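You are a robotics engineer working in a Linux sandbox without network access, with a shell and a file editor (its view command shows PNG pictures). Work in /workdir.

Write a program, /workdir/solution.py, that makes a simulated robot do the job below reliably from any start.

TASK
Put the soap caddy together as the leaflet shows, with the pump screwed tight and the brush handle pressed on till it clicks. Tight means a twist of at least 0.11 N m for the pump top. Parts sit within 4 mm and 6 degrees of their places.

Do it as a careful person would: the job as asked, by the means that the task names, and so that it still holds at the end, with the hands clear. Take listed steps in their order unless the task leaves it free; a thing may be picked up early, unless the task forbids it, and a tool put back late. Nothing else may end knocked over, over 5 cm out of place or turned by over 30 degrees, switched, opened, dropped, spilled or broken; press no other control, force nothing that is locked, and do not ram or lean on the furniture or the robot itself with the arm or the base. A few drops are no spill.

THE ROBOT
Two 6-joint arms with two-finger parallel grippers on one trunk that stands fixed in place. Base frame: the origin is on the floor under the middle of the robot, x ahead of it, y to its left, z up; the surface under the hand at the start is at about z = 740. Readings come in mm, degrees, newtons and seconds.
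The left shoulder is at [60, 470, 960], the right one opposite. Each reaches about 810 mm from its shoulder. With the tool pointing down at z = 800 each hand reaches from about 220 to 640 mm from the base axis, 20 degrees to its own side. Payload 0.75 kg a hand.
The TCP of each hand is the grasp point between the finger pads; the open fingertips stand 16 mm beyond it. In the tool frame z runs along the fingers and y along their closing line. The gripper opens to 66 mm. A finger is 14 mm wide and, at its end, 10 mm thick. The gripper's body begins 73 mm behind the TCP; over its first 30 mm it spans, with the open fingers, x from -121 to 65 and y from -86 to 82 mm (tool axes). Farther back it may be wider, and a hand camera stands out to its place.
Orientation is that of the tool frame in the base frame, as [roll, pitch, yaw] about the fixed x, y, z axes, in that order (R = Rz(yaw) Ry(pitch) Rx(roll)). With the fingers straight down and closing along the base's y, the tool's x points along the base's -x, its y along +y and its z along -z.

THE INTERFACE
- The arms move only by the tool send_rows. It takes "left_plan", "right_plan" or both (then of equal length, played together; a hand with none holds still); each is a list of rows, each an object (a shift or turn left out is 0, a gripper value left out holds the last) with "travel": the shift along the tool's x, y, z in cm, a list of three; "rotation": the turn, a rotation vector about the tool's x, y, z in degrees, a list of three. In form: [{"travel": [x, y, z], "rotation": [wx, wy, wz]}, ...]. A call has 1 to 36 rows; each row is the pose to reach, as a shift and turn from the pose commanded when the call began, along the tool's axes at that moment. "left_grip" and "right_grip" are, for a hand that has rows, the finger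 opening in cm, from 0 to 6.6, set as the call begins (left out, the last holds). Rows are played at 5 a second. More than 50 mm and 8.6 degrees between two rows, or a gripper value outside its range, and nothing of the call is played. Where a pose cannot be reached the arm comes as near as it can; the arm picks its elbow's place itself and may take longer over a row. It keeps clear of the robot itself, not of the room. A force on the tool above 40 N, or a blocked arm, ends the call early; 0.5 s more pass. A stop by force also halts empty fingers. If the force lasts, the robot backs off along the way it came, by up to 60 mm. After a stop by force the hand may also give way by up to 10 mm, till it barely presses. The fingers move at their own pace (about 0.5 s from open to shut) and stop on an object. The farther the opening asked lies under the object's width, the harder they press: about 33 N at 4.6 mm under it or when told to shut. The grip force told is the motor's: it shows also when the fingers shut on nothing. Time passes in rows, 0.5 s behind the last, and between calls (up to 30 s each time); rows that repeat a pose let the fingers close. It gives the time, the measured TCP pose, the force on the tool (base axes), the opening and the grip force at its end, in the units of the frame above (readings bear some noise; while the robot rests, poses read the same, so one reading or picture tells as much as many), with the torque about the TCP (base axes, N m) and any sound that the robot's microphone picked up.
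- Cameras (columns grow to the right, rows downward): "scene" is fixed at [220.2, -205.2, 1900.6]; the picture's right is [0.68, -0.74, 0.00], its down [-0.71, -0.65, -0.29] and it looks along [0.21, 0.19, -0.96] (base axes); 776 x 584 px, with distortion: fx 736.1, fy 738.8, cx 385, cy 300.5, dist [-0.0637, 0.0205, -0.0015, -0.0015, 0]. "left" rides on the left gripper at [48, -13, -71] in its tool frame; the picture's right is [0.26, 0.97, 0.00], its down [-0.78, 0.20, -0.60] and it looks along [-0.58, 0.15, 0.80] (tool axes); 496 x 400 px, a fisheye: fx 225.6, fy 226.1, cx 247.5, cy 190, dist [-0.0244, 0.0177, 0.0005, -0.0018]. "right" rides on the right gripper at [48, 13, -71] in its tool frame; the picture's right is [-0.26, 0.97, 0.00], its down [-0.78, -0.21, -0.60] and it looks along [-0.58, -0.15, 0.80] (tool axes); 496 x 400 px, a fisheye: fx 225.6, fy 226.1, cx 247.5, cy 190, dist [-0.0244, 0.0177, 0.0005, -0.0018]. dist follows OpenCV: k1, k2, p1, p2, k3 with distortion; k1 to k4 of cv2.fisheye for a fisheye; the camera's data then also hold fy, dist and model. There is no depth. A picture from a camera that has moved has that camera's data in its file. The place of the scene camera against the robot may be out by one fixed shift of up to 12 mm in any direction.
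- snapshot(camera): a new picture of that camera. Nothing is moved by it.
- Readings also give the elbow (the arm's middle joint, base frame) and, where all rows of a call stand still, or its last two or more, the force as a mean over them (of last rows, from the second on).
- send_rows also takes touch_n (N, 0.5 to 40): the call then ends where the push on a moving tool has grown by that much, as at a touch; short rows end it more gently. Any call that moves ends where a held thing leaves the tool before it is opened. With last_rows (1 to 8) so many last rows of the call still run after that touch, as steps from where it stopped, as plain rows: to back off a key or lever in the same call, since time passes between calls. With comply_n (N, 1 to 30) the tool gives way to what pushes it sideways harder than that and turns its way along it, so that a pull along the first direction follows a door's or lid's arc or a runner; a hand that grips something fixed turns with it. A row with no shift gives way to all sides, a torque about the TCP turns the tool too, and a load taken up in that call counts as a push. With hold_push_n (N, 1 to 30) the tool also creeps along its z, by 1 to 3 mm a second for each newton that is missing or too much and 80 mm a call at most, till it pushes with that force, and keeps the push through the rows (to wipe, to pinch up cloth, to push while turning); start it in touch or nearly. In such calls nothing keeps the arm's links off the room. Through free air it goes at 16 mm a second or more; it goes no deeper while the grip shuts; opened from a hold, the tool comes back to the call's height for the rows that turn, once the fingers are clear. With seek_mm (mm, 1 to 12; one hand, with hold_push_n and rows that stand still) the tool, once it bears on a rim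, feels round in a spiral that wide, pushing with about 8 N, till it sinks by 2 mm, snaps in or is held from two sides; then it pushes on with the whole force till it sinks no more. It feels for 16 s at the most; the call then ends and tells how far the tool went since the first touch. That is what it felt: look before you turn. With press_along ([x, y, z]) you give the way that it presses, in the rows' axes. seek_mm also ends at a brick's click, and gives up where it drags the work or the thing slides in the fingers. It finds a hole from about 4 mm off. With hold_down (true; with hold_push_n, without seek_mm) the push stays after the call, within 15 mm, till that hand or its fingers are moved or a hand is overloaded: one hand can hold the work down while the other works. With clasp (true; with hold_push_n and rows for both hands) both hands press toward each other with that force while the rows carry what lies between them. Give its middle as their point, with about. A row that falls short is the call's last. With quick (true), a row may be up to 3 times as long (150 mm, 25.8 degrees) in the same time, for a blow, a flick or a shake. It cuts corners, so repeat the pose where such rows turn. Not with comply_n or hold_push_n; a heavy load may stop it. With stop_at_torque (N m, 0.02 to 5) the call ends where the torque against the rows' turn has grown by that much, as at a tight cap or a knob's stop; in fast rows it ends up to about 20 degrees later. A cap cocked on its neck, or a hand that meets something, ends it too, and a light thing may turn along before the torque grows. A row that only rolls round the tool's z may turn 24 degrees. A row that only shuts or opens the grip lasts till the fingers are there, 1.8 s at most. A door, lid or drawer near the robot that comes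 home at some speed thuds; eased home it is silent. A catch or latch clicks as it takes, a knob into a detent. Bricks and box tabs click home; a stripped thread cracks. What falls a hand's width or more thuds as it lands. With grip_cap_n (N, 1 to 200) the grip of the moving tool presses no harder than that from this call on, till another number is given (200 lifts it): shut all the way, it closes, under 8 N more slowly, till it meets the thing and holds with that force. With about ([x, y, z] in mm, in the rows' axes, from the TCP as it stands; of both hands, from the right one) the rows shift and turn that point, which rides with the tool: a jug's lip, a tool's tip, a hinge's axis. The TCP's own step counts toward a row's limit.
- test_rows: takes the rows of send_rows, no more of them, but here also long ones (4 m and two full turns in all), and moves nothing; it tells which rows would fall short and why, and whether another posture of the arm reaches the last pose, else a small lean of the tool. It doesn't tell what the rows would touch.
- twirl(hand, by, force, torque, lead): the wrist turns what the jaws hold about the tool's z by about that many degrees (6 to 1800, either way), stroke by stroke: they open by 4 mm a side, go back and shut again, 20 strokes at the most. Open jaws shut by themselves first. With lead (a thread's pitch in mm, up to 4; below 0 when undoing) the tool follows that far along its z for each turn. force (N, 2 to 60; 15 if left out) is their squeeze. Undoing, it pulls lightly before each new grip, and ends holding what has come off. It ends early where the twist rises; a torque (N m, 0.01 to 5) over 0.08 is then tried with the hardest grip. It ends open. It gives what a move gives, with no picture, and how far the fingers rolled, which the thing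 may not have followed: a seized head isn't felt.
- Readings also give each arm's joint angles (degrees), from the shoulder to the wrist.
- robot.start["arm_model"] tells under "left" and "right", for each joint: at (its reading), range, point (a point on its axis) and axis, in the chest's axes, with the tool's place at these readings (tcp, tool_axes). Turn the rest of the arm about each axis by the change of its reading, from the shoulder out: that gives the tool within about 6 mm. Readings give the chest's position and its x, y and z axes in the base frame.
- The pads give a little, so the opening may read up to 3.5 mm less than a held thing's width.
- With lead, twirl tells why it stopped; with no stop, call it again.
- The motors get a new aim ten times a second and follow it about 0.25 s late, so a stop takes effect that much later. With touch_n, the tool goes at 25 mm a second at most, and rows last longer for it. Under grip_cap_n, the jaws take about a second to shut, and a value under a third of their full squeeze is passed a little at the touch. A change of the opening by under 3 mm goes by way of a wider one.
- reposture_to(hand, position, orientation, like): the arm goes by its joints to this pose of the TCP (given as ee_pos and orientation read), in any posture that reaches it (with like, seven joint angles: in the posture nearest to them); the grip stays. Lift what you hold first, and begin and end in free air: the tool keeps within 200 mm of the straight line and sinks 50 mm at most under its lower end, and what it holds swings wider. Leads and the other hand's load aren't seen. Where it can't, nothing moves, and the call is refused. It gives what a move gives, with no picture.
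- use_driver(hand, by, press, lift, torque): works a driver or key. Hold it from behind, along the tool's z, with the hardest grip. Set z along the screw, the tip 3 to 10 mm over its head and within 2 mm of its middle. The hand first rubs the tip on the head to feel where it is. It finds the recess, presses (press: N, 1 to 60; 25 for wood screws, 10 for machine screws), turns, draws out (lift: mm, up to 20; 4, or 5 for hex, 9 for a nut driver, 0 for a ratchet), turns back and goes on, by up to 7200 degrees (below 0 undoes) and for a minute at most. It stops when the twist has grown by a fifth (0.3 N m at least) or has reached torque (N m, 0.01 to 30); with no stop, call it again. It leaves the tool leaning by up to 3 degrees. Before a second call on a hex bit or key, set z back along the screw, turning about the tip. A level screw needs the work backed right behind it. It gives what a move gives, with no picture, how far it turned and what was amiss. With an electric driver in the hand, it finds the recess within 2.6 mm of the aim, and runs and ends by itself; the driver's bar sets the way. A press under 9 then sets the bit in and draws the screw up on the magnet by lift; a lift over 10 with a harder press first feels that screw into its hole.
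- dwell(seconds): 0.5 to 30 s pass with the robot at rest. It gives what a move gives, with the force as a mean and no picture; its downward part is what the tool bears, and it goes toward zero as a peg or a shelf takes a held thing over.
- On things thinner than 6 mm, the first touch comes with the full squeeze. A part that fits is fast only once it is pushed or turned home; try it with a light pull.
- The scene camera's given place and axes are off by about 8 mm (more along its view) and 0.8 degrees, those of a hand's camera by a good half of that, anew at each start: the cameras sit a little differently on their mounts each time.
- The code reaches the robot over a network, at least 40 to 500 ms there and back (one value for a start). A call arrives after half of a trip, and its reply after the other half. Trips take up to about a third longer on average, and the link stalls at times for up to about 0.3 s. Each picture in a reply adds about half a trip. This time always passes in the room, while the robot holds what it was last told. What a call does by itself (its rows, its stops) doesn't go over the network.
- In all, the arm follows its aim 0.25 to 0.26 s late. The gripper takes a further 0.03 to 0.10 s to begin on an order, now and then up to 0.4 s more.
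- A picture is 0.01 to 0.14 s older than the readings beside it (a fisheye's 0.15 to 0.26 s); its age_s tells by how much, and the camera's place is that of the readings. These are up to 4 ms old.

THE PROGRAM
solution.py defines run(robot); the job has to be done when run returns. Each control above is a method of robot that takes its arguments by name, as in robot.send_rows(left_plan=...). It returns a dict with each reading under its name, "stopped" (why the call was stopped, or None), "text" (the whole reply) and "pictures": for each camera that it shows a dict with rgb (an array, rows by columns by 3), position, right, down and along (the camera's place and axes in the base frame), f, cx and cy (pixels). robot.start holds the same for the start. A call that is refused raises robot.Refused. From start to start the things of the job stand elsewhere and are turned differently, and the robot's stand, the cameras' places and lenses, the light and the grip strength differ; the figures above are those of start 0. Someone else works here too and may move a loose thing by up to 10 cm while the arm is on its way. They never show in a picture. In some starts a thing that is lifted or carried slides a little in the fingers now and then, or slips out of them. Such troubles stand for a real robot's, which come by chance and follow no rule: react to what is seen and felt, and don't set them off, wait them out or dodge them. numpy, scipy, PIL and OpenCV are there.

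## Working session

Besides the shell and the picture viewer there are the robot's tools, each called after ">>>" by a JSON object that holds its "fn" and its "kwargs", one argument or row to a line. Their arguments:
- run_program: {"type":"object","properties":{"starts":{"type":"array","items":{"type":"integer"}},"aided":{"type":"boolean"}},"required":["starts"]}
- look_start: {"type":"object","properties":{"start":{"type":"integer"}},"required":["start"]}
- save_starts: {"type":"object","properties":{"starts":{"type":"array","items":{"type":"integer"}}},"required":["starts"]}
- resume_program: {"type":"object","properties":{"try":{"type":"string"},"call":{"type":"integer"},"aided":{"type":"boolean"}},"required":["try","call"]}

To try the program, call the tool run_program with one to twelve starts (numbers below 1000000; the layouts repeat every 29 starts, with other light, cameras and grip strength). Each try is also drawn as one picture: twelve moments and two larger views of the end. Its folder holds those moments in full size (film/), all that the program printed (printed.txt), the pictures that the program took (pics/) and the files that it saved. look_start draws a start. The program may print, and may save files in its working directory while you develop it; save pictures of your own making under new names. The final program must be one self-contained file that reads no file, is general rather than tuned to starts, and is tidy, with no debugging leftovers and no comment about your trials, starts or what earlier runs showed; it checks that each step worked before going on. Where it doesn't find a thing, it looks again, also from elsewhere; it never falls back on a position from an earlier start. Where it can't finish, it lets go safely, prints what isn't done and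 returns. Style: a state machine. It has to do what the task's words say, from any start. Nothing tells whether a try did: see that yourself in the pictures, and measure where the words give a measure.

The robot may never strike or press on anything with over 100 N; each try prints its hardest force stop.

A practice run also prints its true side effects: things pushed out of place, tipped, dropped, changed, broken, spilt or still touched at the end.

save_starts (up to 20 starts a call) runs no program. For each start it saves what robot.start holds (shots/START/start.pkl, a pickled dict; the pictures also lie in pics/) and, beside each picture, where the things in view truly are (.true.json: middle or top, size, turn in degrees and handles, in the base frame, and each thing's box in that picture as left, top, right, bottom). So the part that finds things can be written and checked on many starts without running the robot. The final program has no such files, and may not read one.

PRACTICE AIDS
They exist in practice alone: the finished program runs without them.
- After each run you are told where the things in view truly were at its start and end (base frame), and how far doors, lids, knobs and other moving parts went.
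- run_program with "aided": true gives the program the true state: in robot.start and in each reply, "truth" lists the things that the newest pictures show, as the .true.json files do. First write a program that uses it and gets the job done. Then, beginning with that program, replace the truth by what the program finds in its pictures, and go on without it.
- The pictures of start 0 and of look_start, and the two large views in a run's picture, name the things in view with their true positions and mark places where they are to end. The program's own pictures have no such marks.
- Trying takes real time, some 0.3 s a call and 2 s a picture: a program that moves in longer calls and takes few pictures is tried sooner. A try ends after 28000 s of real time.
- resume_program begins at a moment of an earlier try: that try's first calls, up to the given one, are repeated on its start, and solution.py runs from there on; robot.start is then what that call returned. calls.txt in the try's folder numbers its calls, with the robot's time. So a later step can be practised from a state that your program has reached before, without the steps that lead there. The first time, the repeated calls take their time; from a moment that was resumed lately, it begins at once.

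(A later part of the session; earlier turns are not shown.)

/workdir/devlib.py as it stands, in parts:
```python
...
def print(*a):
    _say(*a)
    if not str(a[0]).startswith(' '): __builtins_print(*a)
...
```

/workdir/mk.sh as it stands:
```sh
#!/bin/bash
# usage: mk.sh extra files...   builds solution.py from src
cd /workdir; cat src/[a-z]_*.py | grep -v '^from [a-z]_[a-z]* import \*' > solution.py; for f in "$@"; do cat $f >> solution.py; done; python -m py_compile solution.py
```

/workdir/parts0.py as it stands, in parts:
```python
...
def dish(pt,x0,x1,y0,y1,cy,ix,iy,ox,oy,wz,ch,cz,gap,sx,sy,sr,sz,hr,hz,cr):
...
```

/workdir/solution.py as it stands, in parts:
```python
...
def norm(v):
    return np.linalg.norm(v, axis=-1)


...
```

```bash
cd /workdir; cp solution.py final_v1.py; rm -rf src_v9; cp -r src src_v9; ls runs/047_start1003; cat > endchk.py <<'E'
import numpy as np,sys
def chk(s,dish,grid,frame,p1,p2,bottle,head,rail,pump,handle):
    a=np.radians(dish[2]); R=np.array([[np.cos(a),np.sin(a)],[-np.sin(a),np.cos(a)]]); out=[]
    loc=lambda t:R@(np.array(t[:2])-dish[:2])
    ps=sorted((p1,p2),key=lambda t:loc(t)[0])
    for n,t,xy in (('grid',grid,(0,-13.9)),('frame',frame,(0,-13.9)),('p1',ps[0],(-41.1,-13.9)),('p2',ps[1],(41.1,-13.9)),('bottle',bottle,(-70.6,-13.9)),('head',head,(70.6,-13.9)),('handle',handle,(70.6,-13.9)),('rail',rail,(0,37.2)),('pump',pump,(-70.6,-13.9-10.3))):
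        out.append(f'{n} {np.linalg.norm(loc(t)-xy):.1f}'+(f'/{(t[2]-dish[2]+90)%180-90:.0f}°' if len(t)>2 else ''))
    print(s,*out)
E
python - <<'E'
from endchk import chk
chk(1000,(375,-99,-90),(360,-98,-90),(360,-99,90),(360,-140,90),(360,-58,-90),(360,-29),(360,-169),(412,-98,90),(349,-29,-89),(360,-169))
chk(1001,(319,-4,-83),(304,-6,97),(306,-5,-83),(311,-46,97),(301,35,-83),(296,63),(313,-74),(355,0,97),(285,61,-80),(313,-74))
chk(1002,(350,2,-91),(336,2,88),(336,3,-91),(335,-38,-91),(337,44,-91),(339,73),(334,-68),(387,1,-91),(328,73,-92),(334,-68))
chk(1003,(369,-3,-91),(355,-2,-92),(356,-2,-91),(355,-43,-91),(357,39,-91),(358,69),(352,-73),(406,-3,-91),(348,69,-89),(352,-73))
chk(1004,(373,1,-82),(360,-2,-82),(360,-1,99),(365,-41,-82),(353,40,-82),(347,68),(370,-72),(410,6,-82),(337,67,-80),(370,-72))
chk(1005,(366,96,-91),(352,96,-92),(353,97,-91),(352,56,-91),(354,137,-91),(354,167),(350,26),(403,96,-91),(344,168,-91),(350,26))
chk(1006,(423,29,-90),(409,29,-91),(409,30,90),(409,-12,-90),(410,70,-90),(411,99),(407,-42),(460,29,-90),(401,99,-90),(407,-42))
chk(1007,(421,-81,-90),(407,-80,-90),(407,-81,91),(407,-122,-90),(407,-41,-89),(408,-10),(408,-150),(456,-80,90),(397,-10,-91),(408,-150))
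chk(1008,(309,-14,-91),(295,-13,89),(296,-13,89),(295,-54,-91),(296,28,-91),(296,57),(295,-84),(346,-14,89),(286,57,-90),(295,-84))
chk(1009,(316,-26,-95),(302,-24,-95),(302,-24,86),(298,-65,85),(305,17,-95),(306,47),(296,-95),(353,-28,85),(296,48,-93),(296,-95))
E
grep -n -i -E 'thud|left the tool|click|snap|crack' runs/047_start1003/calls.txt | head; head -5 runs/047_start1003/calls.txt | cut -c1-200
```

```text
calls.txt
film
film.png
pics
printed.txt
solution.py
1000 grid 1.5/0° frame 1.1/0° p1 1.1/0° p2 1.1/0° bottle 1.3 head 1.3 handle 1.3 rail 1.0/0° pump 1.9/1°
1001 grid 1.2/0° frame 1.1/0° p1 0.8/0° p2 0.9/0° bottle 1.5 head 1.9 handle 1.9 rail 1.1/0° pump 2.5/3°
1002 grid 0.3/-1° frame 0.8/0° p1 0.7/0° p2 0.9/0° bottle 1.7 head 0.9 handle 0.9 rail 0.4/0° pump 1.0/-1°
1003 grid 0.8/-1° frame 1.2/0° p1 1.4/0° p2 1.1/0° bottle 2.0 head 1.9 handle 1.9 rail 0.7/0° pump 2.2/2°
1004 grid 1.3/0° frame 0.8/1° p1 0.6/0° p2 0.6/0° bottle 2.6 head 1.5 handle 1.5 rail 0.2/0° pump 2.3/2°
1005 grid 0.3/-1° frame 1.2/0° p1 1.2/0° p2 1.1/0° bottle 0.7 head 0.9 handle 0.9 rail 0.7/0° pump 1.4/0°
1006 grid 0.1/-1° frame 1.0/0° p1 0.9/0° p2 0.1/0° bottle 2.0 head 2.1 handle 2.1 rail 0.2/0° pump 2.3/0°
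1007 grid 1.0/0° frame 0.1/1° p1 1.1/1° p2 0.1/0° bottle 1.0 head 1.8 handle 1.8 rail 2.4/0° pump 0.4/-1°
1008 grid 0.8/0° frame 1.2/0° p1 0.7/0° p2 1.1/0° bottle 0.4 head 1.2 handle 1.2 rail 0.7/0° pump 0.0/1°
1009 grid 0.8/0° frame 0.8/1° p1 1.1/0° p2 0.9/0° bottle 2.7 head 0.1 handle 0.1 rail 1.2/0° pump 2.6/2°
3:3 8.7 s snapshot
5:5 43.4 s snapshot
7:7 50.0 s snapshot
9:9 57.1 s snapshot
12:12 67.6 s snapshot
14:14 74.3 s snapshot
16:16 81.8 s snapshot
18:18 88.4 s snapshot
20:20 106.4 s snapshot
22:22 110.5 s snapshot
1 4.2 s send_rows
2 8.3 s send_rows
3 8.7 s snapshot
4 42.9 s send_rows
5 43.4 s snapshot
```

View /workdir/runs/047_start1003/film.png

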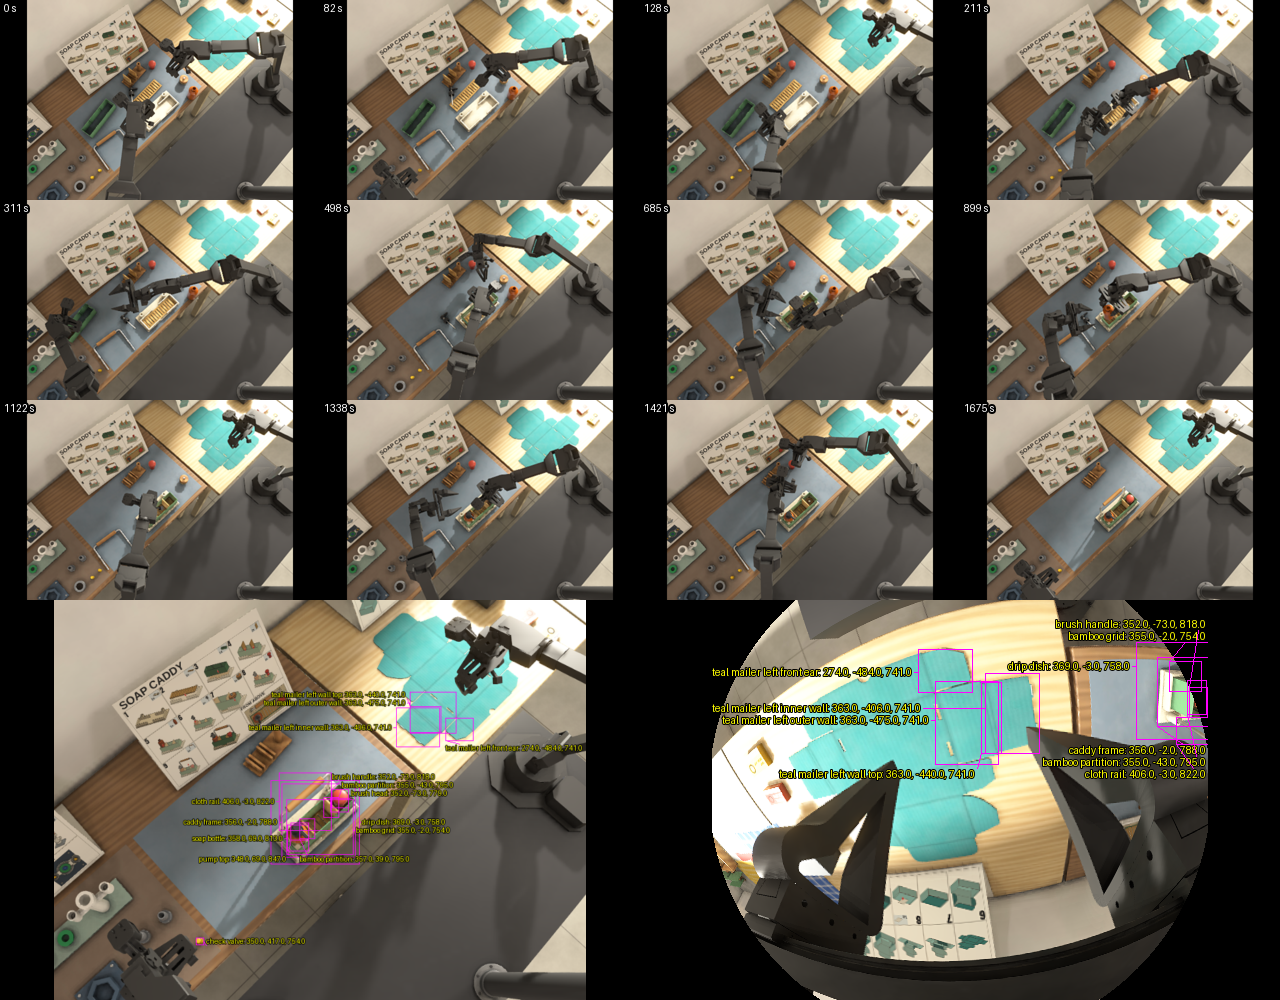

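```bash
cd /workdir; echo '{}' > dev.json; ./mk.sh devlib.py; df -h . | tail -1
```

```text
/dev/vda        252G   20G   62G  25% /
```

>>> {"fn": "run_program", "kwargs": {
  "starts": [1010,1011,1012,1013,1014,1016,1017,1019,1026,1027],
  "aided": true
}}

```text
start 1010: the program ran to its end; ended at 1262 s after 455 calls; force stops 0; side effects: none; picture: runs/048_start1010/film.png
truly, at the start (base frame, mm): drip dish middle [354.0, 104.0, 758.0], turned -91.0 degrees; bamboo grid middle [496.0, 113.0, 744.0], turned -90.0 degrees; caddy frame middle [511.0, 363.0, 770.0], turned -64.0 degrees; bamboo partition middle [556.0, -39.0, 785.0], turned -90.0 degrees; bamboo partition middle [555.0, -84.0, 785.0], turned -90.0 degrees; soap bottle middle [330.0, -131.0, 795.0], turned -81.0 degrees; brush head middle [420.0, -100.0, 761.0], turned 133.0 degrees; cloth rail middle [324.0, 354.0, 747.0], turned -90.0 degrees; pump top middle [559.0, -198.0, 756.0], turned -49.0 degrees; brush handle middle [296.0, -202.0, 767.0], turned -22.0 degrees; parts stand middle [555.0, -89.0, 781.0], turned -90.0 degrees; teal mailer left inner wall middle [313.0, -356.0, 741.0], turned to 0.0 degrees (shut 90.0, open 0.0); teal mailer left wall top middle [313.0, -390.0, 741.0], turned to 0.0 degrees (shut 90.0, open 0.0); teal mailer left outer wall middle [313.0, -425.0, 741.0], turned to -0.0 degrees (shut 90.0, open 0.0); teal mailer left back ear middle [402.0, -434.0, 741.0], turned to 0.0 degrees (shut 90.0, open 0.0); teal mailer left front ear middle [224.0, -434.0, 741.0], turned to -0.0 degrees (shut 90.0, open 0.0)
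truly, at the end (base frame, mm): drip dish middle [354.0, 104.0, 758.0], turned -91.0 degrees; bamboo grid middle [340.0, 104.0, 754.0], turned -92.0 degrees; caddy frame middle [341.0, 105.0, 788.0], turned -91.0 degrees; bamboo partition middle [340.0, 64.0, 795.0], turned -91.0 degrees; bamboo partition middle [342.0, 146.0, 795.0], turned -91.0 degrees; soap bottle middle [343.0, 175.0, 813.0], turned -60.0 degrees; brush head middle [341.0, 36.0, 779.0], turned 173.0 degrees; cloth rail middle [391.0, 103.0, 822.0], turned -91.0 degrees; pump top middle [333.0, 175.0, 847.0], turned -92.0 degrees; brush handle middle [341.0, 36.0, 818.0], turned 9.0 degrees; check valve middle [300.0, 467.0, 754.0], turned -90.0 degrees; check valve middle [300.0, 515.0, 754.0], turned -90.0 degrees; teal mailer left outer wall middle [313.0, -425.0, 741.0], turned to -0.0 degrees (shut 90.0, open 0.0); hose nozzle middle [405.0, 490.0, 762.0], turned -90.0 degrees; teal mailer left wall top middle [313.0, -390.0, 741.0], turned to 0.0 degrees (shut 90.0, open 0.0); teal mailer left front ear middle [224.0, -434.0, 741.0], turned to -0.0 degrees (shut 90.0, open 0.0)
truly, parts that move: teal mailer left inner wall turns from 90 (shut) to 0 (open) degrees: 0 at the start, 0 to 0 on the way, 0 at the end; teal mailer left wall top turns from 90 (shut) to 0 (open) degrees: 0 at the start, 0 to 0 on the way, 0 at the end; teal mailer left outer wall turns from 90 (shut) to 0 (open) degrees: -0 at the start, -0 to -0 on the way, -0 at the end; teal mailer left back ear turns from 90 (shut) to 0 (open) degrees: 0 at the start, 0 to 0 on the way, 0 at the end; teal mailer left front ear turns from 90 (shut) to 0 (open) degrees: -0 at the start, -0 to -0 on the way, -0 at the end; teal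 mailer front wall turns from 90 (shut) to 0 (open) degrees: 0 at the start, 0 to 0 on the way, 0 at the end; teal mailer left lid wing turns from 90 (shut) to 0 (open) degrees: 0 at the start, 0 to 0 on the way, 0 at the end
The soap caddy is together.
calls 455 real 2514 {'send_rows': 1117, 'snapshot': 256} 03:42:43 MB 346 cpu 391

start 1011: the program ran to its end; ended at 1777 s after 633 calls; force stops 0; side effects: none; picture: runs/048_start1011/film.png
truly, at the start (base frame, mm): drip dish middle [340.0, 74.0, 758.0], turned -85.0 degrees; bamboo grid middle [475.0, 99.0, 744.0], turned -87.0 degrees; caddy frame middle [514.0, 386.0, 770.0], turned 78.0 degrees; bamboo partition middle [543.0, -69.0, 785.0], turned -78.0 degrees; bamboo partition middle [553.0, -113.0, 785.0], turned -78.0 degrees; soap bottle middle [403.0, -122.0, 795.0], turned -95.0 degrees; brush head middle [280.0, -105.0, 761.0], turned -175.0 degrees; cloth rail middle [347.0, 305.0, 747.0], turned -90.0 degrees; pump top middle [527.0, 76.0, 752.0], turned -87.0 degrees; brush handle middle [404.0, -196.0, 767.0], turned -59.0 degrees; parts stand middle [554.0, -117.0, 781.0], turned -78.0 degrees; teal mailer left inner wall middle [313.0, -356.0, 741.0], turned to 0.0 degrees (shut 90.0, open 0.0); teal mailer left wall top middle [313.0, -390.0, 741.0], turned to 0.0 degrees (shut 90.0, open 0.0); leaflet middle [731.0, 94.0, 873.0], turned -89.0 degrees; teal mailer left outer wall middle [313.0, -425.0, 741.0], turned to -0.0 degrees (shut 90.0, open 0.0)
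truly, at the end (base frame, mm): drip dish middle [340.0, 74.0, 758.0], turned -85.0 degrees; bamboo grid middle [326.0, 73.0, 754.0], turned -85.0 degrees; caddy frame middle [325.0, 73.0, 788.0], turned -85.0 degrees; bamboo partition middle [321.0, 114.0, 795.0], turned -84.0 degrees; bamboo partition middle [329.0, 32.0, 795.0], turned -84.0 degrees; soap bottle middle [317.0, 144.0, 813.0], turned -45.0 degrees; cloth rail middle [377.0, 77.0, 822.0], turned -85.0 degrees; pump top middle [307.0, 143.0, 847.0], turned -84.0 degrees; brush handle middle [332.0, 2.0, 818.0], turned -4.0 degrees; teal mailer left outer wall middle [313.0, -425.0, 741.0], turned to -0.0 degrees (shut 90.0, open 0.0); teal mailer left wall top middle [313.0, -390.0, 741.0], turned to 0.0 degrees (shut 90.0, open 0.0); teal mailer middle [313.0, -550.0, 741.0], turned -90.0 degrees; teal mailer left front ear middle [224.0, -434.0, 741.0], turned to -0.0 degrees (shut 90.0, open 0.0); teal mailer left back ear middle [402.0, -434.0, 741.0], turned to 0.0 degrees (shut 90.0, open 0.0); teal mailer left inner wall middle [313.0, -356.0, 741.0], turned to 0.0 degrees (shut 90.0, open 0.0); teal mailer front wall middle [223.0, -550.0, 741.0], turned to 0.0 degrees (shut 90.0, open 0.0)
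truly, parts that move: teal mailer left inner wall turns from 90 (shut) to 0 (open) degrees: 0 at the start, 0 to 0 on the way, 0 at the end; teal mailer left wall top turns from 90 (shut) to 0 (open) degrees: 0 at the start, 0 to 0 on the way, 0 at the end; teal mailer left outer wall turns from 90 (shut) to 0 (open) degrees: -0 at the start, -0 to -0 on the way, -0 at the end; teal mailer left front ear turns from 90 (shut) to 0 (open) degrees: -0 at the start, -0 to -0 on the way, -0 at the end; teal mailer left back ear turns from 90 (shut) to 0 (open) degrees: 0 at the start, 0 to 0 on the way, 0 at the end; teal mailer front wall turns from 90 (shut) to 0 (open) degrees: 0 at the start, 0 to 0 on the way, 0 at the end; teal mailer left lid wing turns from 90 (shut) to 0 (open) degrees: 0 at the start, 0 to 0 on the way, 0 at the end; teal mailer back wall turns from 90 (shut) to 0 (open) degrees: -0 at the start, -0 to -0 on the way, -0 at the end
In insert: the frame catches
In insert: the partition 2 catches
In insert: the pump catches
The soap caddy is together.
calls 633 real 3214 {'send_rows': 1530, 'snapshot': 269, 'dwell': 8} 03:55:12 MB 366 cpu 589

start 1012: the program ran to its end; ended at 1344 s after 491 calls; force stops 0; side effects: none; picture: runs/048_start1012/film.png
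truly, at the start (base frame, mm): drip dish middle [330.0, 98.0, 758.0], turned -85.0 degrees; bamboo grid middle [528.0, 112.0, 744.0], turned 19.0 degrees; caddy frame middle [523.0, 352.0, 770.0], turned 56.0 degrees; bamboo partition middle [555.0, -27.0, 785.0], turned -79.0 degrees; bamboo partition middle [563.0, -71.0, 785.0], turned -79.0 degrees; soap bottle middle [349.0, -130.0, 795.0], turned 33.0 degrees; brush head middle [435.0, -77.0, 761.0], turned 155.0 degrees; cloth rail middle [338.0, 342.0, 747.0], turned -87.0 degrees; pump top middle [497.0, 174.0, 752.0], turned -9.0 degrees; brush handle middle [304.0, -213.0, 767.0], turned -40.0 degrees; parts stand middle [564.0, -76.0, 781.0], turned -79.0 degrees; teal mailer left inner wall middle [313.0, -356.0, 741.0], turned to 0.0 degrees (shut 90.0, open 0.0); check valve middle [300.0, 467.0, 754.0], turned -90.0 degrees; teal mailer left wall top middle [313.0, -390.0, 741.0], turned to 0.0 degrees (shut 90.0, open 0.0); hose nozzle middle [405.0, 490.0, 762.0], turned -90.0 degrees
truly, at the end (base frame, mm): drip dish middle [331.0, 98.0, 758.0], turned -85.0 degrees; bamboo grid middle [317.0, 98.0, 754.0], turned 94.0 degrees; caddy frame middle [317.0, 98.0, 788.0], turned -85.0 degrees; bamboo partition middle [313.0, 139.0, 795.0], turned 95.0 degrees; bamboo partition middle [320.0, 58.0, 795.0], turned -85.0 degrees; soap bottle middle [312.0, 169.0, 813.0], turned -141.0 degrees; brush head middle [322.0, 26.0, 779.0], turned -156.0 degrees; cloth rail middle [367.0, 101.0, 822.0], turned 95.0 degrees; pump top middle [302.0, 168.0, 847.0], turned -85.0 degrees; brush handle middle [322.0, 26.0, 818.0], turned -4.0 degrees; check valve middle [300.0, 467.0, 754.0], turned -90.0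 degrees; check valve middle [300.0, 515.0, 754.0], turned -90.0 degrees; teal mailer left outer wall middle [313.0, -425.0, 741.0], turned to -0.0 degrees (shut 90.0, open 0.0); hose nozzle middle [405.0, 490.0, 762.0], turned -90.0 degrees; teal mailer middle [313.0, -550.0, 741.0], turned -90.0 degrees; teal mailer left front ear middle [224.0, -434.0, 741.0], turned to -0.0 degrees (shut 90.0, open 0.0)
truly, parts that move: teal mailer left inner wall turns from 90 (shut) to 0 (open) degrees: 0 at the start, 0 to 0 on the way, 0 at the end; teal mailer left wall top turns from 90 (shut) to 0 (open) degrees: 0 at the start, 0 to 0 on the way, 0 at the end; teal mailer left outer wall turns from 90 (shut) to 0 (open) degrees: -0 at the start, -0 to -0 on the way, -0 at the end; teal mailer left front ear turns from 90 (shut) to 0 (open) degrees: -0 at the start, -0 to -0 on the way, -0 at the end; teal mailer front wall turns from 90 (shut) to 0 (open) degrees: 0 at the start, 0 to 0 on the way, 0 at the end; teal mailer left back ear turns from 90 (shut) to 0 (open) degrees: 0 at the start, 0 to 0 on the way, 0 at the end
The soap caddy is together.
calls 491 real 2835 {'send_rows': 1241, 'snapshot': 267} 03:47:27 MB 346 cpu 497

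start 1013: the program ran to its end; ended at 1280 s after 507 calls; force stops 0; side effects: none; picture: runs/048_start1013/film.png
truly, at the start (base frame, mm): drip dish middle [373.0, 4.0, 758.0], turned -92.0 degrees; bamboo grid middle [483.0, -2.0, 744.0], turned -89.0 degrees; caddy frame middle [619.0, 169.0, 770.0], turned -104.0 degrees; bamboo partition middle [624.0, -203.0, 785.0], turned -98.0 degrees; bamboo partition middle [618.0, -248.0, 785.0], turned -98.0 degrees; soap bottle middle [433.0, -188.0, 795.0], turned 169.0 degrees; brush head middle [309.0, -248.0, 761.0], turned 168.0 degrees; cloth rail middle [381.0, 243.0, 747.0], turned -84.0 degrees; pump top middle [361.0, -317.0, 756.0], turned -101.0 degrees; brush handle middle [454.0, -269.0, 767.0], turned 46.0 degrees; teal mailer left inner wall middle [363.0, -456.0, 741.0], turned to 0.0 degrees (shut 90.0, open 0.0); parts stand middle [618.0, -252.0, 781.0], turned -98.0 degrees; teal mailer left wall top middle [363.0, -490.0, 741.0], turned to 0.0 degrees (shut 90.0, open 0.0); teal mailer left outer wall middle [363.0, -525.0, 741.0], turned to -0.0 degrees (shut 90.0, open 0.0); teal mailer left back ear middle [452.0, -534.0, 741.0], turned to 0.0 degrees (shut 90.0, open 0.0); teal mailer left front ear middle [274.0, -534.0, 741.0], turned to -0.0 degrees (shut 90.0, open 0.0)
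truly, at the end (base frame, mm): drip dish middle [373.0, 4.0, 758.0], turned -92.0 degrees; bamboo grid middle [359.0, 5.0, 754.0], turned -93.0 degrees; caddy frame middle [360.0, 6.0, 788.0], turned -92.0 degrees; bamboo partition middle [358.0, -35.0, 795.0], turned 88.0 degrees; bamboo partition middle [361.0, 46.0, 795.0], turned -92.0 degrees; soap bottle middle [362.0, 75.0, 813.0], turned 46.0 degrees; brush head middle [357.0, -66.0, 779.0], turned -148.0 degrees; cloth rail middle [410.0, 3.0, 822.0], turned -92.0 degrees; pump top middle [351.0, 75.0, 847.0], turned -90.0 degrees; brush handle middle [357.0, -66.0, 818.0], turned 121.0 degrees; compression nut middle [360.0, 485.0, 751.0], turned -90.0 degrees; check valve middle [350.0, 415.0, 754.0], turned -90.0 degrees; teal mailer left inner wall middle [363.0, -456.0, 741.0], turned to 0.0 degrees (shut 90.0, open 0.0); teal mailer left front ear middle [274.0, -534.0, 741.0], turned to -0.0 degrees (shut 90.0, open 0.0); teal mailer left wall top middle [363.0, -490.0, 741.0], turned to 0.0 degrees (shut 90.0, open 0.0); check valve middle [350.0, 367.0, 754.0], turned -90.0 degrees
truly, parts that move: teal mailer left inner wall turns from 90 (shut) to 0 (open) degrees: 0 at the start, 0 to 0 on the way, 0 at the end; teal mailer left wall top turns from 90 (shut) to 0 (open) degrees: 0 at the start, 0 to 0 on the way, 0 at the end; teal mailer left outer wall turns from 90 (shut) to 0 (open) degrees: -0 at the start, -0 to -0 on the way, -0 at the end; teal mailer left back ear turns from 90 (shut) to 0 (open) degrees: 0 at the start, 0 to 0 on the way, 0 at the end; teal mailer left front ear turns from 90 (shut) to 0 (open) degrees: -0 at the start, -0 to -0 on the way, -0 at the end; teal mailer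 front wall turns from 90 (shut) to 0 (open) degrees: 0 at the start, 0 to 0 on the way, 0 at the end
In approach: the frame isn't where it should be
In insert: the partition 1 catches
The soap caddy is together.
calls 507 real 2646 {'send_rows': 1141, 'snapshot': 238, 'dwell': 6} 03:44:57 MB 349 cpu 444

start 1014: the program ran to its end; ended at 1299 s after 494 calls; force stops 0; side effects: none; picture: runs/048_start1014/film.png
truly, at the start (base frame, mm): drip dish middle [362.0, 51.0, 758.0], turned -99.0 degrees; bamboo grid middle [550.0, 27.0, 744.0], turned 2.0 degrees; caddy frame middle [575.0, 304.0, 770.0], turned 129.0 degrees; bamboo partition middle [639.0, -130.0, 785.0], turned -91.0 degrees; bamboo partition middle [639.0, -175.0, 785.0], turned -91.0 degrees; soap bottle middle [379.0, -173.0, 795.0], turned -161.0 degrees; brush head middle [467.0, -222.0, 761.0], turned 122.0 degrees; cloth rail middle [389.0, 283.0, 747.0], turned -86.0 degrees; pump top middle [706.0, -270.0, 749.0], turned -150.0 degrees; brush handle middle [483.0, -130.0, 767.0], turned 162.0 degrees; teal mailer left inner wall middle [363.0, -406.0, 741.0], turned to 0.0 degrees (shut 90.0, open 0.0); teal mailer left wall top middle [363.0, -440.0, 741.0], turned to 0.0 degrees (shut 90.0, open 0.0); teal mailer left outer wall middle [363.0, -475.0, 741.0], turned to -0.0 degrees (shut 90.0, open 0.0); teal mailer left back ear middle [452.0, -484.0, 741.0], turned to 0.0 degrees (shut 90.0, open 0.0); parts stand middle [639.0, -180.0, 781.0], turned -91.0 degrees; teal mailer left front ear middle [274.0, -484.0, 741.0], turned to -0.0 degrees (shut 90.0, open 0.0)
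truly, at the end (base frame, mm): drip dish middle [362.0, 51.0, 758.0], turned -99.0 degrees; bamboo grid middle [348.0, 53.0, 754.0], turned -99.0 degrees; caddy frame middle [349.0, 53.0, 788.0], turned 81.0 degrees; bamboo partition middle [343.0, 12.0, 795.0], turned -99.0 degrees; bamboo partition middle [355.0, 93.0, 795.0], turned -99.0 degrees; soap bottle middle [359.0, 121.0, 813.0], turned -143.0 degrees; brush head middle [338.0, -16.0, 779.0], turned 178.0 degrees; cloth rail middle [399.0, 45.0, 822.0], turned -99.0 degrees; pump top middle [348.0, 122.0, 847.0], turned -98.0 degrees; brush handle middle [338.0, -16.0, 818.0], turned -176.0 degrees; check valve middle [350.0, 465.0, 754.0], turned -90.0 degrees; check valve middle [350.0, 417.0, 754.0], turned -90.0 degrees; compression nut middle [360.0, 535.0, 751.0], turned -90.0 degrees; teal mailer left front ear middle [274.0, -484.0, 741.0], turned to -0.0 degrees (shut 90.0, open 0.0); teal mailer left outer wall middle [363.0, -475.0, 741.0], turned to -0.0 degrees (shut 90.0, open 0.0); teal mailer left wall top middle [363.0, -440.0, 741.0], turned to 0.0 degrees (shut 90.0, open 0.0)
truly, parts that move: teal mailer left inner wall turns from 90 (shut) to 0 (open) degrees: 0 at the start, 0 to 0 on the way, 0 at the end; teal mailer left wall top turns from 90 (shut) to 0 (open) degrees: 0 at the start, 0 to 0 on the way, 0 at the end; teal mailer left outer wall turns from 90 (shut) to 0 (open) degrees: -0 at the start, -0 to -0 on the way, -0 at the end; teal mailer left back ear turns from 90 (shut) to 0 (open) degrees: 0 at the start, 0 to 0 on the way, 0 at the end; teal mailer left front ear turns from 90 (shut) to 0 (open) degrees: -0 at the start, -0 to -0 on the way, -0 at the end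; teal mailer front wall turns from 90 (shut) to 0 (open) degrees: 0 at the start, 0 to 0 on the way, 0 at the end; teal mailer left lid wing turns from 90 (shut) to 0 (open) degrees: 0 at the start, 0 to 0 on the way, 0 at the end
In insert: the pump has slid in the fingers
The soap caddy is together.
calls 494 real 2873 {'send_rows': 1229, 'snapshot': 229, 'dwell': 12} 03:48:04 MB 365 cpu 543

start 1016: the program ran to its end; ended at 1345 s after 495 calls; force stops 0; side effects: none; picture: runs/048_start1016/film.png
truly, at the start (base frame, mm): drip dish middle [321.0, 90.0, 758.0], turned -85.0 degrees; bamboo grid middle [456.0, -7.0, 744.0], turned -95.0 degrees; caddy frame middle [529.0, 343.0, 770.0], turned -76.0 degrees; bamboo partition middle [562.0, -26.0, 785.0], turned -93.0 degrees; bamboo partition middle [559.0, -71.0, 785.0], turned -93.0 degrees; soap bottle middle [285.0, -160.0, 795.0], turned 145.0 degrees; brush head middle [608.0, -194.0, 761.0], turned -63.0 degrees; cloth rail middle [357.0, 317.0, 747.0], turned -97.0 degrees; pump top middle [435.0, 24.0, 764.0], turned 151.0 degrees; brush handle middle [443.0, -214.0, 767.0], turned -131.0 degrees; parts stand middle [559.0, -76.0, 781.0], turned -93.0 degrees; teal mailer left inner wall middle [313.0, -356.0, 741.0], turned to 0.0 degrees (shut 90.0, open 0.0); check valve middle [300.0, 467.0, 754.0], turned -90.0 degrees; teal mailer left wall top middle [313.0, -390.0, 741.0], turned to 0.0 degrees (shut 90.0, open 0.0); hose nozzle middle [405.0, 490.0, 762.0], turned -90.0 degrees; teal mailer left outer wall middle [313.0, -425.0, 741.0], turned to -0.0 degrees (shut 90.0, open 0.0)
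truly, at the end (base frame, mm): drip dish middle [321.0, 90.0, 758.0], turned -85.0 degrees; bamboo grid middle [307.0, 88.0, 754.0], turned -85.0 degrees; caddy frame middle [308.0, 89.0, 788.0], turned -85.0 degrees; bamboo partition middle [311.0, 48.0, 795.0], turned -85.0 degrees; bamboo partition middle [304.0, 130.0, 795.0], turned -85.0 degrees; soap bottle middle [303.0, 159.0, 813.0], turned 164.0 degrees; brush head middle [313.0, 20.0, 779.0], turned 34.0 degrees; cloth rail middle [357.0, 93.0, 822.0], turned 95.0 degrees; pump top middle [292.0, 158.0, 847.0], turned -84.0 degrees; brush handle middle [313.0, 20.0, 818.0], turned -66.0 degrees; check valve middle [300.0, 467.0, 754.0], turned -90.0 degrees; check valve middle [300.0, 515.0, 754.0], turned -90.0 degrees; teal mailer left outer wall middle [313.0, -425.0, 741.0], turned to -0.0 degrees (shut 90.0, open 0.0); hose nozzle middle [405.0, 490.0, 762.0], turned -90.0 degrees; compression nut middle [310.0, 585.0, 751.0], turned -90.0 degrees; teal mailer middle [313.0, -550.0, 741.0], turned -90.0 degrees
truly, parts that move: teal mailer left inner wall turns from 90 (shut) to 0 (open) degrees: 0 at the start, 0 to 0 on the way, 0 at the end; teal mailer left wall top turns from 90 (shut) to 0 (open) degrees: 0 at the start, 0 to 0 on the way, 0 at the end; teal mailer left outer wall turns from 90 (shut) to 0 (open) degrees: -0 at the start, -0 to -0 on the way, -0 at the end; teal mailer left front ear turns from 90 (shut) to 0 (open) degrees: -0 at the start, -0 to -0 on the way, -0 at the end; teal mailer left back ear turns from 90 (shut) to 0 (open) degrees: 0 at the start, 0 to 0 on the way, 0 at the end; teal mailer front wall turns from 90 (shut) to 0 (open) degrees: 0 at the start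, 0 to 0 on the way, 0 at the end; teal mailer left lid wing turns from 90 (shut) to 0 (open) degrees: 0 at the start, 0 to 0 on the way, 0 at the end
In insert: the pump has slid in the fingers
The soap caddy is together.
calls 495 real 2738 {'send_rows': 1194, 'snapshot': 264, 'dwell': 7} 03:47:09 MB 350 cpu 472

start 1017: the program ran to its end; ended at 1358 s after 523 calls; force stops 0; side effects: none; picture: runs/048_start1017/film.png
truly, at the start (base frame, mm): drip dish middle [384.0, 84.0, 758.0], turned -95.0 degrees; bamboo grid middle [496.0, 70.0, 744.0], turned -93.0 degrees; caddy frame middle [579.0, 288.0, 770.0], turned -53.0 degrees; bamboo partition middle [630.0, -19.0, 785.0], turned -108.0 degrees; bamboo partition middle [616.0, -62.0, 785.0], turned -108.0 degrees; soap bottle middle [457.0, -100.0, 795.0], turned 71.0 degrees; brush head middle [379.0, -126.0, 761.0], turned -19.0 degrees; cloth rail middle [367.0, 355.0, 747.0], turned -93.0 degrees; pump top middle [665.0, -159.0, 756.0], turned -159.0 degrees; brush handle middle [605.0, 115.0, 767.0], turned -134.0 degrees; teal mailer right wall top middle [363.0, -710.0, 741.0], turned to 0.0 degrees (shut 90.0, open 0.0); teal mailer right outer wall middle [363.0, -675.0, 741.0], turned to -0.0 degrees (shut 90.0, open 0.0); teal mailer right inner wall middle [363.0, -744.0, 741.0], turned to 0.0 degrees (shut 90.0, open 0.0); teal mailer right front ear middle [274.0, -666.0, 741.0], turned to -0.0 degrees (shut 90.0, open 0.0); teal mailer right back ear middle [452.0, -666.0, 741.0], turned to 0.0 degrees (shut 90.0, open 0.0); teal mailer middle [363.0, -550.0, 741.0], turned -90.0 degrees
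truly, at the end (base frame, mm): drip dish middle [384.0, 84.0, 758.0], turned -95.0 degrees; bamboo grid middle [370.0, 86.0, 754.0], turned 84.0 degrees; caddy frame middle [371.0, 84.0, 788.0], turned -95.0 degrees; bamboo partition middle [367.0, 44.0, 795.0], turned -95.0 degrees; bamboo partition middle [375.0, 125.0, 795.0], turned -95.0 degrees; soap bottle middle [376.0, 154.0, 813.0], turned 59.0 degrees; brush head middle [363.0, 14.0, 779.0], turned 27.0 degrees; cloth rail middle [421.0, 81.0, 822.0], turned 85.0 degrees; pump top middle [366.0, 155.0, 847.0], turned -95.0 degrees; brush handle middle [363.0, 14.0, 818.0], turned 177.0 degrees; check valve middle [350.0, 467.0, 754.0], turned -90.0 degrees; check valve middle [350.0, 515.0, 754.0], turned -90.0 degrees; teal mailer left front ear middle [274.0, -434.0, 741.0], turned to -0.0 degrees (shut 90.0, open 0.0); teal mailer left outer wall middle [363.0, -425.0, 741.0], turned to -0.0 degrees (shut 90.0, open 0.0); teal mailer left wall top middle [363.0, -390.0, 741.0], turned to 0.0 degrees (shut 90.0, open 0.0); teal mailer front wall middle [273.0, -550.0, 741.0], turned to 0.0 degrees (shut 90.0, open 0.0)
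truly, parts that move: teal mailer right wall top turns from 90 (shut) to 0 (open) degrees: 0 at the start, 0 to 0 on the way, 0 at the end; teal mailer right outer wall turns from 90 (shut) to 0 (open) degrees: -0 at the start, -0 to -0 on the way, -0 at the end; teal mailer right inner wall turns from 90 (shut) to 0 (open) degrees: 0 at the start, 0 to 0 on the way, 0 at the end; teal mailer right front ear turns from 90 (shut) to 0 (open) degrees: -0 at the start, -0 to -0 on the way, -0 at the end; teal mailer right back ear turns from 90 (shut) to 0 (open) degrees: 0 at the start, 0 to 0 on the way, 0 at the end; teal mailer left front ear turns from 90 (shut) to 0 (open) degrees: -0 at the start, -0 to -0 on the way, -0 at the end; teal mailer left outer wall turns from 90 (shut) to 0 (open) degrees: -0 at the start, -0 to -0 on the way, -0 at the end; teal mailer front wall turns from 90 (shut) to 0 (open) degrees: 0 at the start, 0 to 0 on the way, 0 at the end
In carry: the left arm stopped: stopped in row 10 (left hand): the held thing left the tool; the commanded pose is now the measured one
The soap caddy is together.
calls 523 real 2797 {'send_rows': 1241, 'snapshot': 250, 'dwell': 1} 03:46:48 MB 348 cpu 473

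start 1019: the program ran to its end; ended at 1504 s after 546 calls; force stops 1, the hardest at 42 N; side effects: none; picture: runs/048_start1019/film.png
truly, at the start (base frame, mm): drip dish middle [334.0, -98.0, 758.0], turned -79.0 degrees; bamboo grid middle [494.0, -96.0, 744.0], turned -82.0 degrees; caddy frame middle [481.0, 165.0, 770.0], turned 96.0 degrees; bamboo partition middle [551.0, -241.0, 785.0], turned -81.0 degrees; bamboo partition middle [558.0, -286.0, 785.0], turned -81.0 degrees; soap bottle middle [284.0, -366.0, 795.0], turned 101.0 degrees; brush head middle [411.0, -289.0, 761.0], turned 153.0 degrees; cloth rail middle [328.0, 126.0, 747.0], turned -93.0 degrees; pump top middle [524.0, 2.0, 764.0], turned -26.0 degrees; brush handle middle [444.0, -391.0, 767.0], turned -44.0 degrees; parts stand middle [559.0, -291.0, 781.0], turned -81.0 degrees; check valve middle [300.0, 267.0, 754.0], turned -90.0 degrees; hose nozzle middle [405.0, 290.0, 762.0], turned -90.0 degrees; check valve middle [300.0, 315.0, 754.0], turned -90.0 degrees; hose nozzle middle [405.0, 360.0, 762.0], turned -90.0 degrees; teal mailer left inner wall middle [313.0, -556.0, 741.0], turned to 0.0 degrees (shut 90.0, open 0.0)
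truly, at the end (base frame, mm): drip dish middle [334.0, -98.0, 758.0], turned -79.0 degrees; bamboo grid middle [321.0, -101.0, 754.0], turned 101.0 degrees; caddy frame middle [320.0, -100.0, 788.0], turned 101.0 degrees; bamboo partition middle [328.0, -141.0, 795.0], turned -79.0 degrees; bamboo partition middle [312.0, -60.0, 795.0], turned -79.0 degrees; soap bottle middle [307.0, -31.0, 813.0], turned -15.0 degrees; brush head middle [334.0, -170.0, 779.0], turned -133.0 degrees; cloth rail middle [371.0, -91.0, 822.0], turned 101.0 degrees; pump top middle [297.0, -33.0, 847.0], turned -77.0 degrees; brush handle middle [334.0, -170.0, 818.0], turned 44.0 degrees; compression nut middle [310.0, 385.0, 751.0], turned -90.0 degrees; teal mailer left inner wall middle [313.0, -556.0, 741.0], turned to 0.0 degrees (shut 90.0, open 0.0); teal mailer left wall top middle [313.0, -590.0, 741.0], turned to 0.0 degrees (shut 90.0, open 0.0); hose nozzle middle [405.0, 360.0, 762.0], turned -90.0 degrees; check valve middle [300.0, 315.0, 754.0], turned -90.0 degrees; teal mailer left outer wall middle [313.0, -625.0, 741.0], turned to -0.0 degrees (shut 90.0, open 0.0)
truly, parts that move: teal mailer left inner wall turns from 90 (shut) to 0 (open) degrees: 0 at the start, 0 to 0 on the way, 0 at the end; teal mailer left wall top turns from 90 (shut) to 0 (open) degrees: 0 at the start, 0 to 0 on the way, 0 at the end; teal mailer left outer wall turns from 90 (shut) to 0 (open) degrees: -0 at the start, -0 to -0 on the way, -0 at the end; teal mailer left front ear turns from 90 (shut) to 0 (open) degrees: -0 at the start, -0 to -0 on the way, -0 at the end; teal mailer left back ear turns from 90 (shut) to 0 (open) degrees: 0 at the start, 0 to 0 on the way, 0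 at the end; teal mailer left lid wing turns from 90 (shut) to 0 (open) degrees: 0 at the start, 0 to 0 on the way, 0 at the end
In inspect: the bottle isn't where it should be
In seek: the right arm stopped: stopped in row 31 (right hand): the force on the tool passed its limit at 42 N (the readings are from after the stop); the comma
The soap caddy is together.
calls 546 real 2940 {'send_rows': 1253, 'snapshot': 273, 'dwell': 12} 03:49:53 MB 355 cpu 552

start 1026: the program ran to its end; ended at 1178 s after 463 calls; force stops 0; side effects: none; picture: runs/048_start1026/film.png
truly, at the start (base frame, mm): drip dish middle [362.0, 56.0, 758.0], turned -94.0 degrees; bamboo grid middle [519.0, 64.0, 744.0], turned 59.0 degrees; caddy frame middle [577.0, 292.0, 770.0], turned -93.0 degrees; bamboo partition middle [606.0, -126.0, 785.0], turned -101.0 degrees; bamboo partition middle [598.0, -170.0, 785.0], turned -101.0 degrees; soap bottle middle [492.0, -102.0, 795.0], turned -36.0 degrees; brush head middle [440.0, -232.0, 761.0], turned 113.0 degrees; cloth rail middle [382.0, 298.0, 747.0], turned -100.0 degrees; pump top middle [615.0, 22.0, 756.0], turned -136.0 degrees; brush handle middle [360.0, -147.0, 767.0], turned -153.0 degrees; check valve middle [350.0, 417.0, 754.0], turned -90.0 degrees; hose nozzle middle [455.0, 440.0, 762.0], turned -90.0 degrees; check valve middle [350.0, 465.0, 754.0], turned -90.0 degrees; parts stand middle [597.0, -175.0, 781.0], turned -101.0 degrees; teal mailer left inner wall middle [363.0, -406.0, 741.0], turned to 0.0 degrees (shut 90.0, open 0.0); hose nozzle middle [455.0, 510.0, 762.0], turned -90.0 degrees
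truly, at the end (base frame, mm): drip dish middle [362.0, 56.0, 758.0], turned -94.0 degrees; bamboo grid middle [348.0, 57.0, 754.0], turned 86.0 degrees; caddy frame middle [349.0, 57.0, 788.0], turned -94.0 degrees; bamboo partition middle [351.0, 98.0, 795.0], turned -94.0 degrees; bamboo partition middle [346.0, 17.0, 795.0], turned -94.0 degrees; soap bottle middle [354.0, 128.0, 813.0], turned -41.0 degrees; brush head middle [343.0, -14.0, 779.0], turned 166.0 degrees; cloth rail middle [399.0, 54.0, 822.0], turned -94.0 degrees; pump top middle [343.0, 128.0, 847.0], turned -93.0 degrees; brush handle middle [343.0, -14.0, 818.0], turned -126.0 degrees; check valve middle [350.0, 465.0, 754.0], turned -90.0 degrees; teal mailer left front ear middle [274.0, -484.0, 741.0], turned to -0.0 degrees (shut 90.0, open 0.0); check valve middle [350.0, 417.0, 754.0], turned -90.0 degrees; teal mailer left outer wall middle [363.0, -475.0, 741.0], turned to -0.0 degrees (shut 90.0, open 0.0); teal mailer left wall top middle [363.0, -440.0, 741.0], turned to 0.0 degrees (shut 90.0, open 0.0); compression nut middle [360.0, 535.0, 751.0], turned -90.0 degrees
truly, parts that move: teal mailer left inner wall turns from 90 (shut) to 0 (open) degrees: 0 at the start, 0 to 0 on the way, 0 at the end; teal mailer left front ear turns from 90 (shut) to 0 (open) degrees: -0 at the start, -0 to -0 on the way, -0 at the end; teal mailer left outer wall turns from 90 (shut) to 0 (open) degrees: -0 at the start, -0 to -0 on the way, -0 at the end; teal mailer left wall top turns from 90 (shut) to 0 (open) degrees: 0 at the start, 0 to 0 on the way, 0 at the end; teal mailer front wall turns from 90 (shut) to 0 (open) degrees: 0 at the start, 0 to 0 on the way, 0 at the end
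The soap caddy is together.
calls 463 real 2605 {'send_rows': 1083, 'snapshot': 219} 03:44:17 MB 346 cpu 460

start 1027: the program ran to its end; ended at 1189 s after 487 calls; force stops 0; side effects: none; picture: runs/048_start1027/film.png
truly, at the start (base frame, mm): drip dish middle [418.0, 59.0, 758.0], turned -91.0 degrees; bamboo grid middle [600.0, -13.0, 744.0], turned -158.0 degrees; caddy frame middle [624.0, 253.0, 770.0], turned -51.0 degrees; bamboo partition middle [653.0, -153.0, 785.0], turned -109.0 degrees; bamboo partition middle [638.0, -196.0, 785.0], turned -109.0 degrees; soap bottle middle [353.0, -122.0, 795.0], turned 15.0 degrees; brush head middle [383.0, -256.0, 761.0], turned -140.0 degrees; cloth rail middle [443.0, 277.0, 747.0], turned -91.0 degrees; pump top middle [467.0, -277.0, 756.0], turned -131.0 degrees; brush handle middle [492.0, -170.0, 767.0], turned -104.0 degrees; teal mailer left inner wall middle [413.0, -406.0, 741.0], turned to 0.0 degrees (shut 90.0, open 0.0); teal mailer left wall top middle [413.0, -440.0, 741.0], turned to 0.0 degrees (shut 90.0, open 0.0); teal mailer left back ear middle [502.0, -484.0, 741.0], turned to 0.0 degrees (shut 90.0, open 0.0); teal mailer left outer wall middle [413.0, -475.0, 741.0], turned to -0.0 degrees (shut 90.0, open 0.0); parts stand middle [636.0, -200.0, 781.0], turned -109.0 degrees; teal mailer left lid wing middle [593.0, -495.0, 741.0], turned to 0.0 degrees (shut 90.0, open 0.0)
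truly, at the end (base frame, mm): drip dish middle [418.0, 59.0, 758.0], turned -91.0 degrees; bamboo grid middle [404.0, 59.0, 754.0], turned -92.0 degrees; caddy frame middle [404.0, 60.0, 788.0], turned -91.0 degrees; bamboo partition middle [405.0, 101.0, 795.0], turned -91.0 degrees; bamboo partition middle [403.0, 19.0, 795.0], turned -91.0 degrees; soap bottle middle [407.0, 130.0, 813.0], turned 178.0 degrees; brush head middle [402.0, -11.0, 779.0], turned -80.0 degrees; cloth rail middle [455.0, 58.0, 822.0], turned -91.0 degrees; pump top middle [396.0, 130.0, 847.0], turned -92.0 degrees; brush handle middle [402.0, -11.0, 818.0], turned -73.0 degrees; teal mailer left front ear middle [324.0, -484.0, 741.0], turned to -0.0 degrees (shut 90.0, open 0.0); check valve middle [400.0, 465.0, 754.0], turned -90.0 degrees; check valve middle [400.0, 417.0, 754.0], turned -90.0 degrees; compression nut middle [410.0, 535.0, 751.0], turned -90.0 degrees; teal mailer left outer wall middle [413.0, -475.0, 741.0], turned to -0.0 degrees (shut 90.0, open 0.0); teal mailer left wall top middle [413.0, -440.0, 741.0], turned to 0.0 degrees (shut 90.0, open 0.0)
truly, parts that move: teal mailer left inner wall turns from 90 (shut) to 0 (open) degrees: 0 at the start, 0 to 0 on the way, 0 at the end; teal mailer left wall top turns from 90 (shut) to 0 (open) degrees: 0 at the start, 0 to 0 on the way, 0 at the end; teal mailer left back ear turns from 90 (shut) to 0 (open) degrees: 0 at the start, 0 to 0 on the way, 0 at the end; teal mailer left outer wall turns from 90 (shut) to 0 (open) degrees: -0 at the start, -0 to -0 on the way, -0 at the end; teal mailer left lid wing turns from 90 (shut) to 0 (open) degrees: 0 at the start, 0 to 0 on the way, 0 at the end; teal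 mailer left front ear turns from 90 (shut) to 0 (open) degrees: -0 at the start, -0 to -0 on the way, -0 at the end; teal mailer front wall turns from 90 (shut) to 0 (open) degrees: 0 at the start, 0 to 0 on the way, 0 at the end
The frame has slid to the fingertips.
The soap caddy is together.
calls 487 real 2554 {'send_rows': 1097, 'snapshot': 216} 03:42:46 MB 348 cpu 443
```

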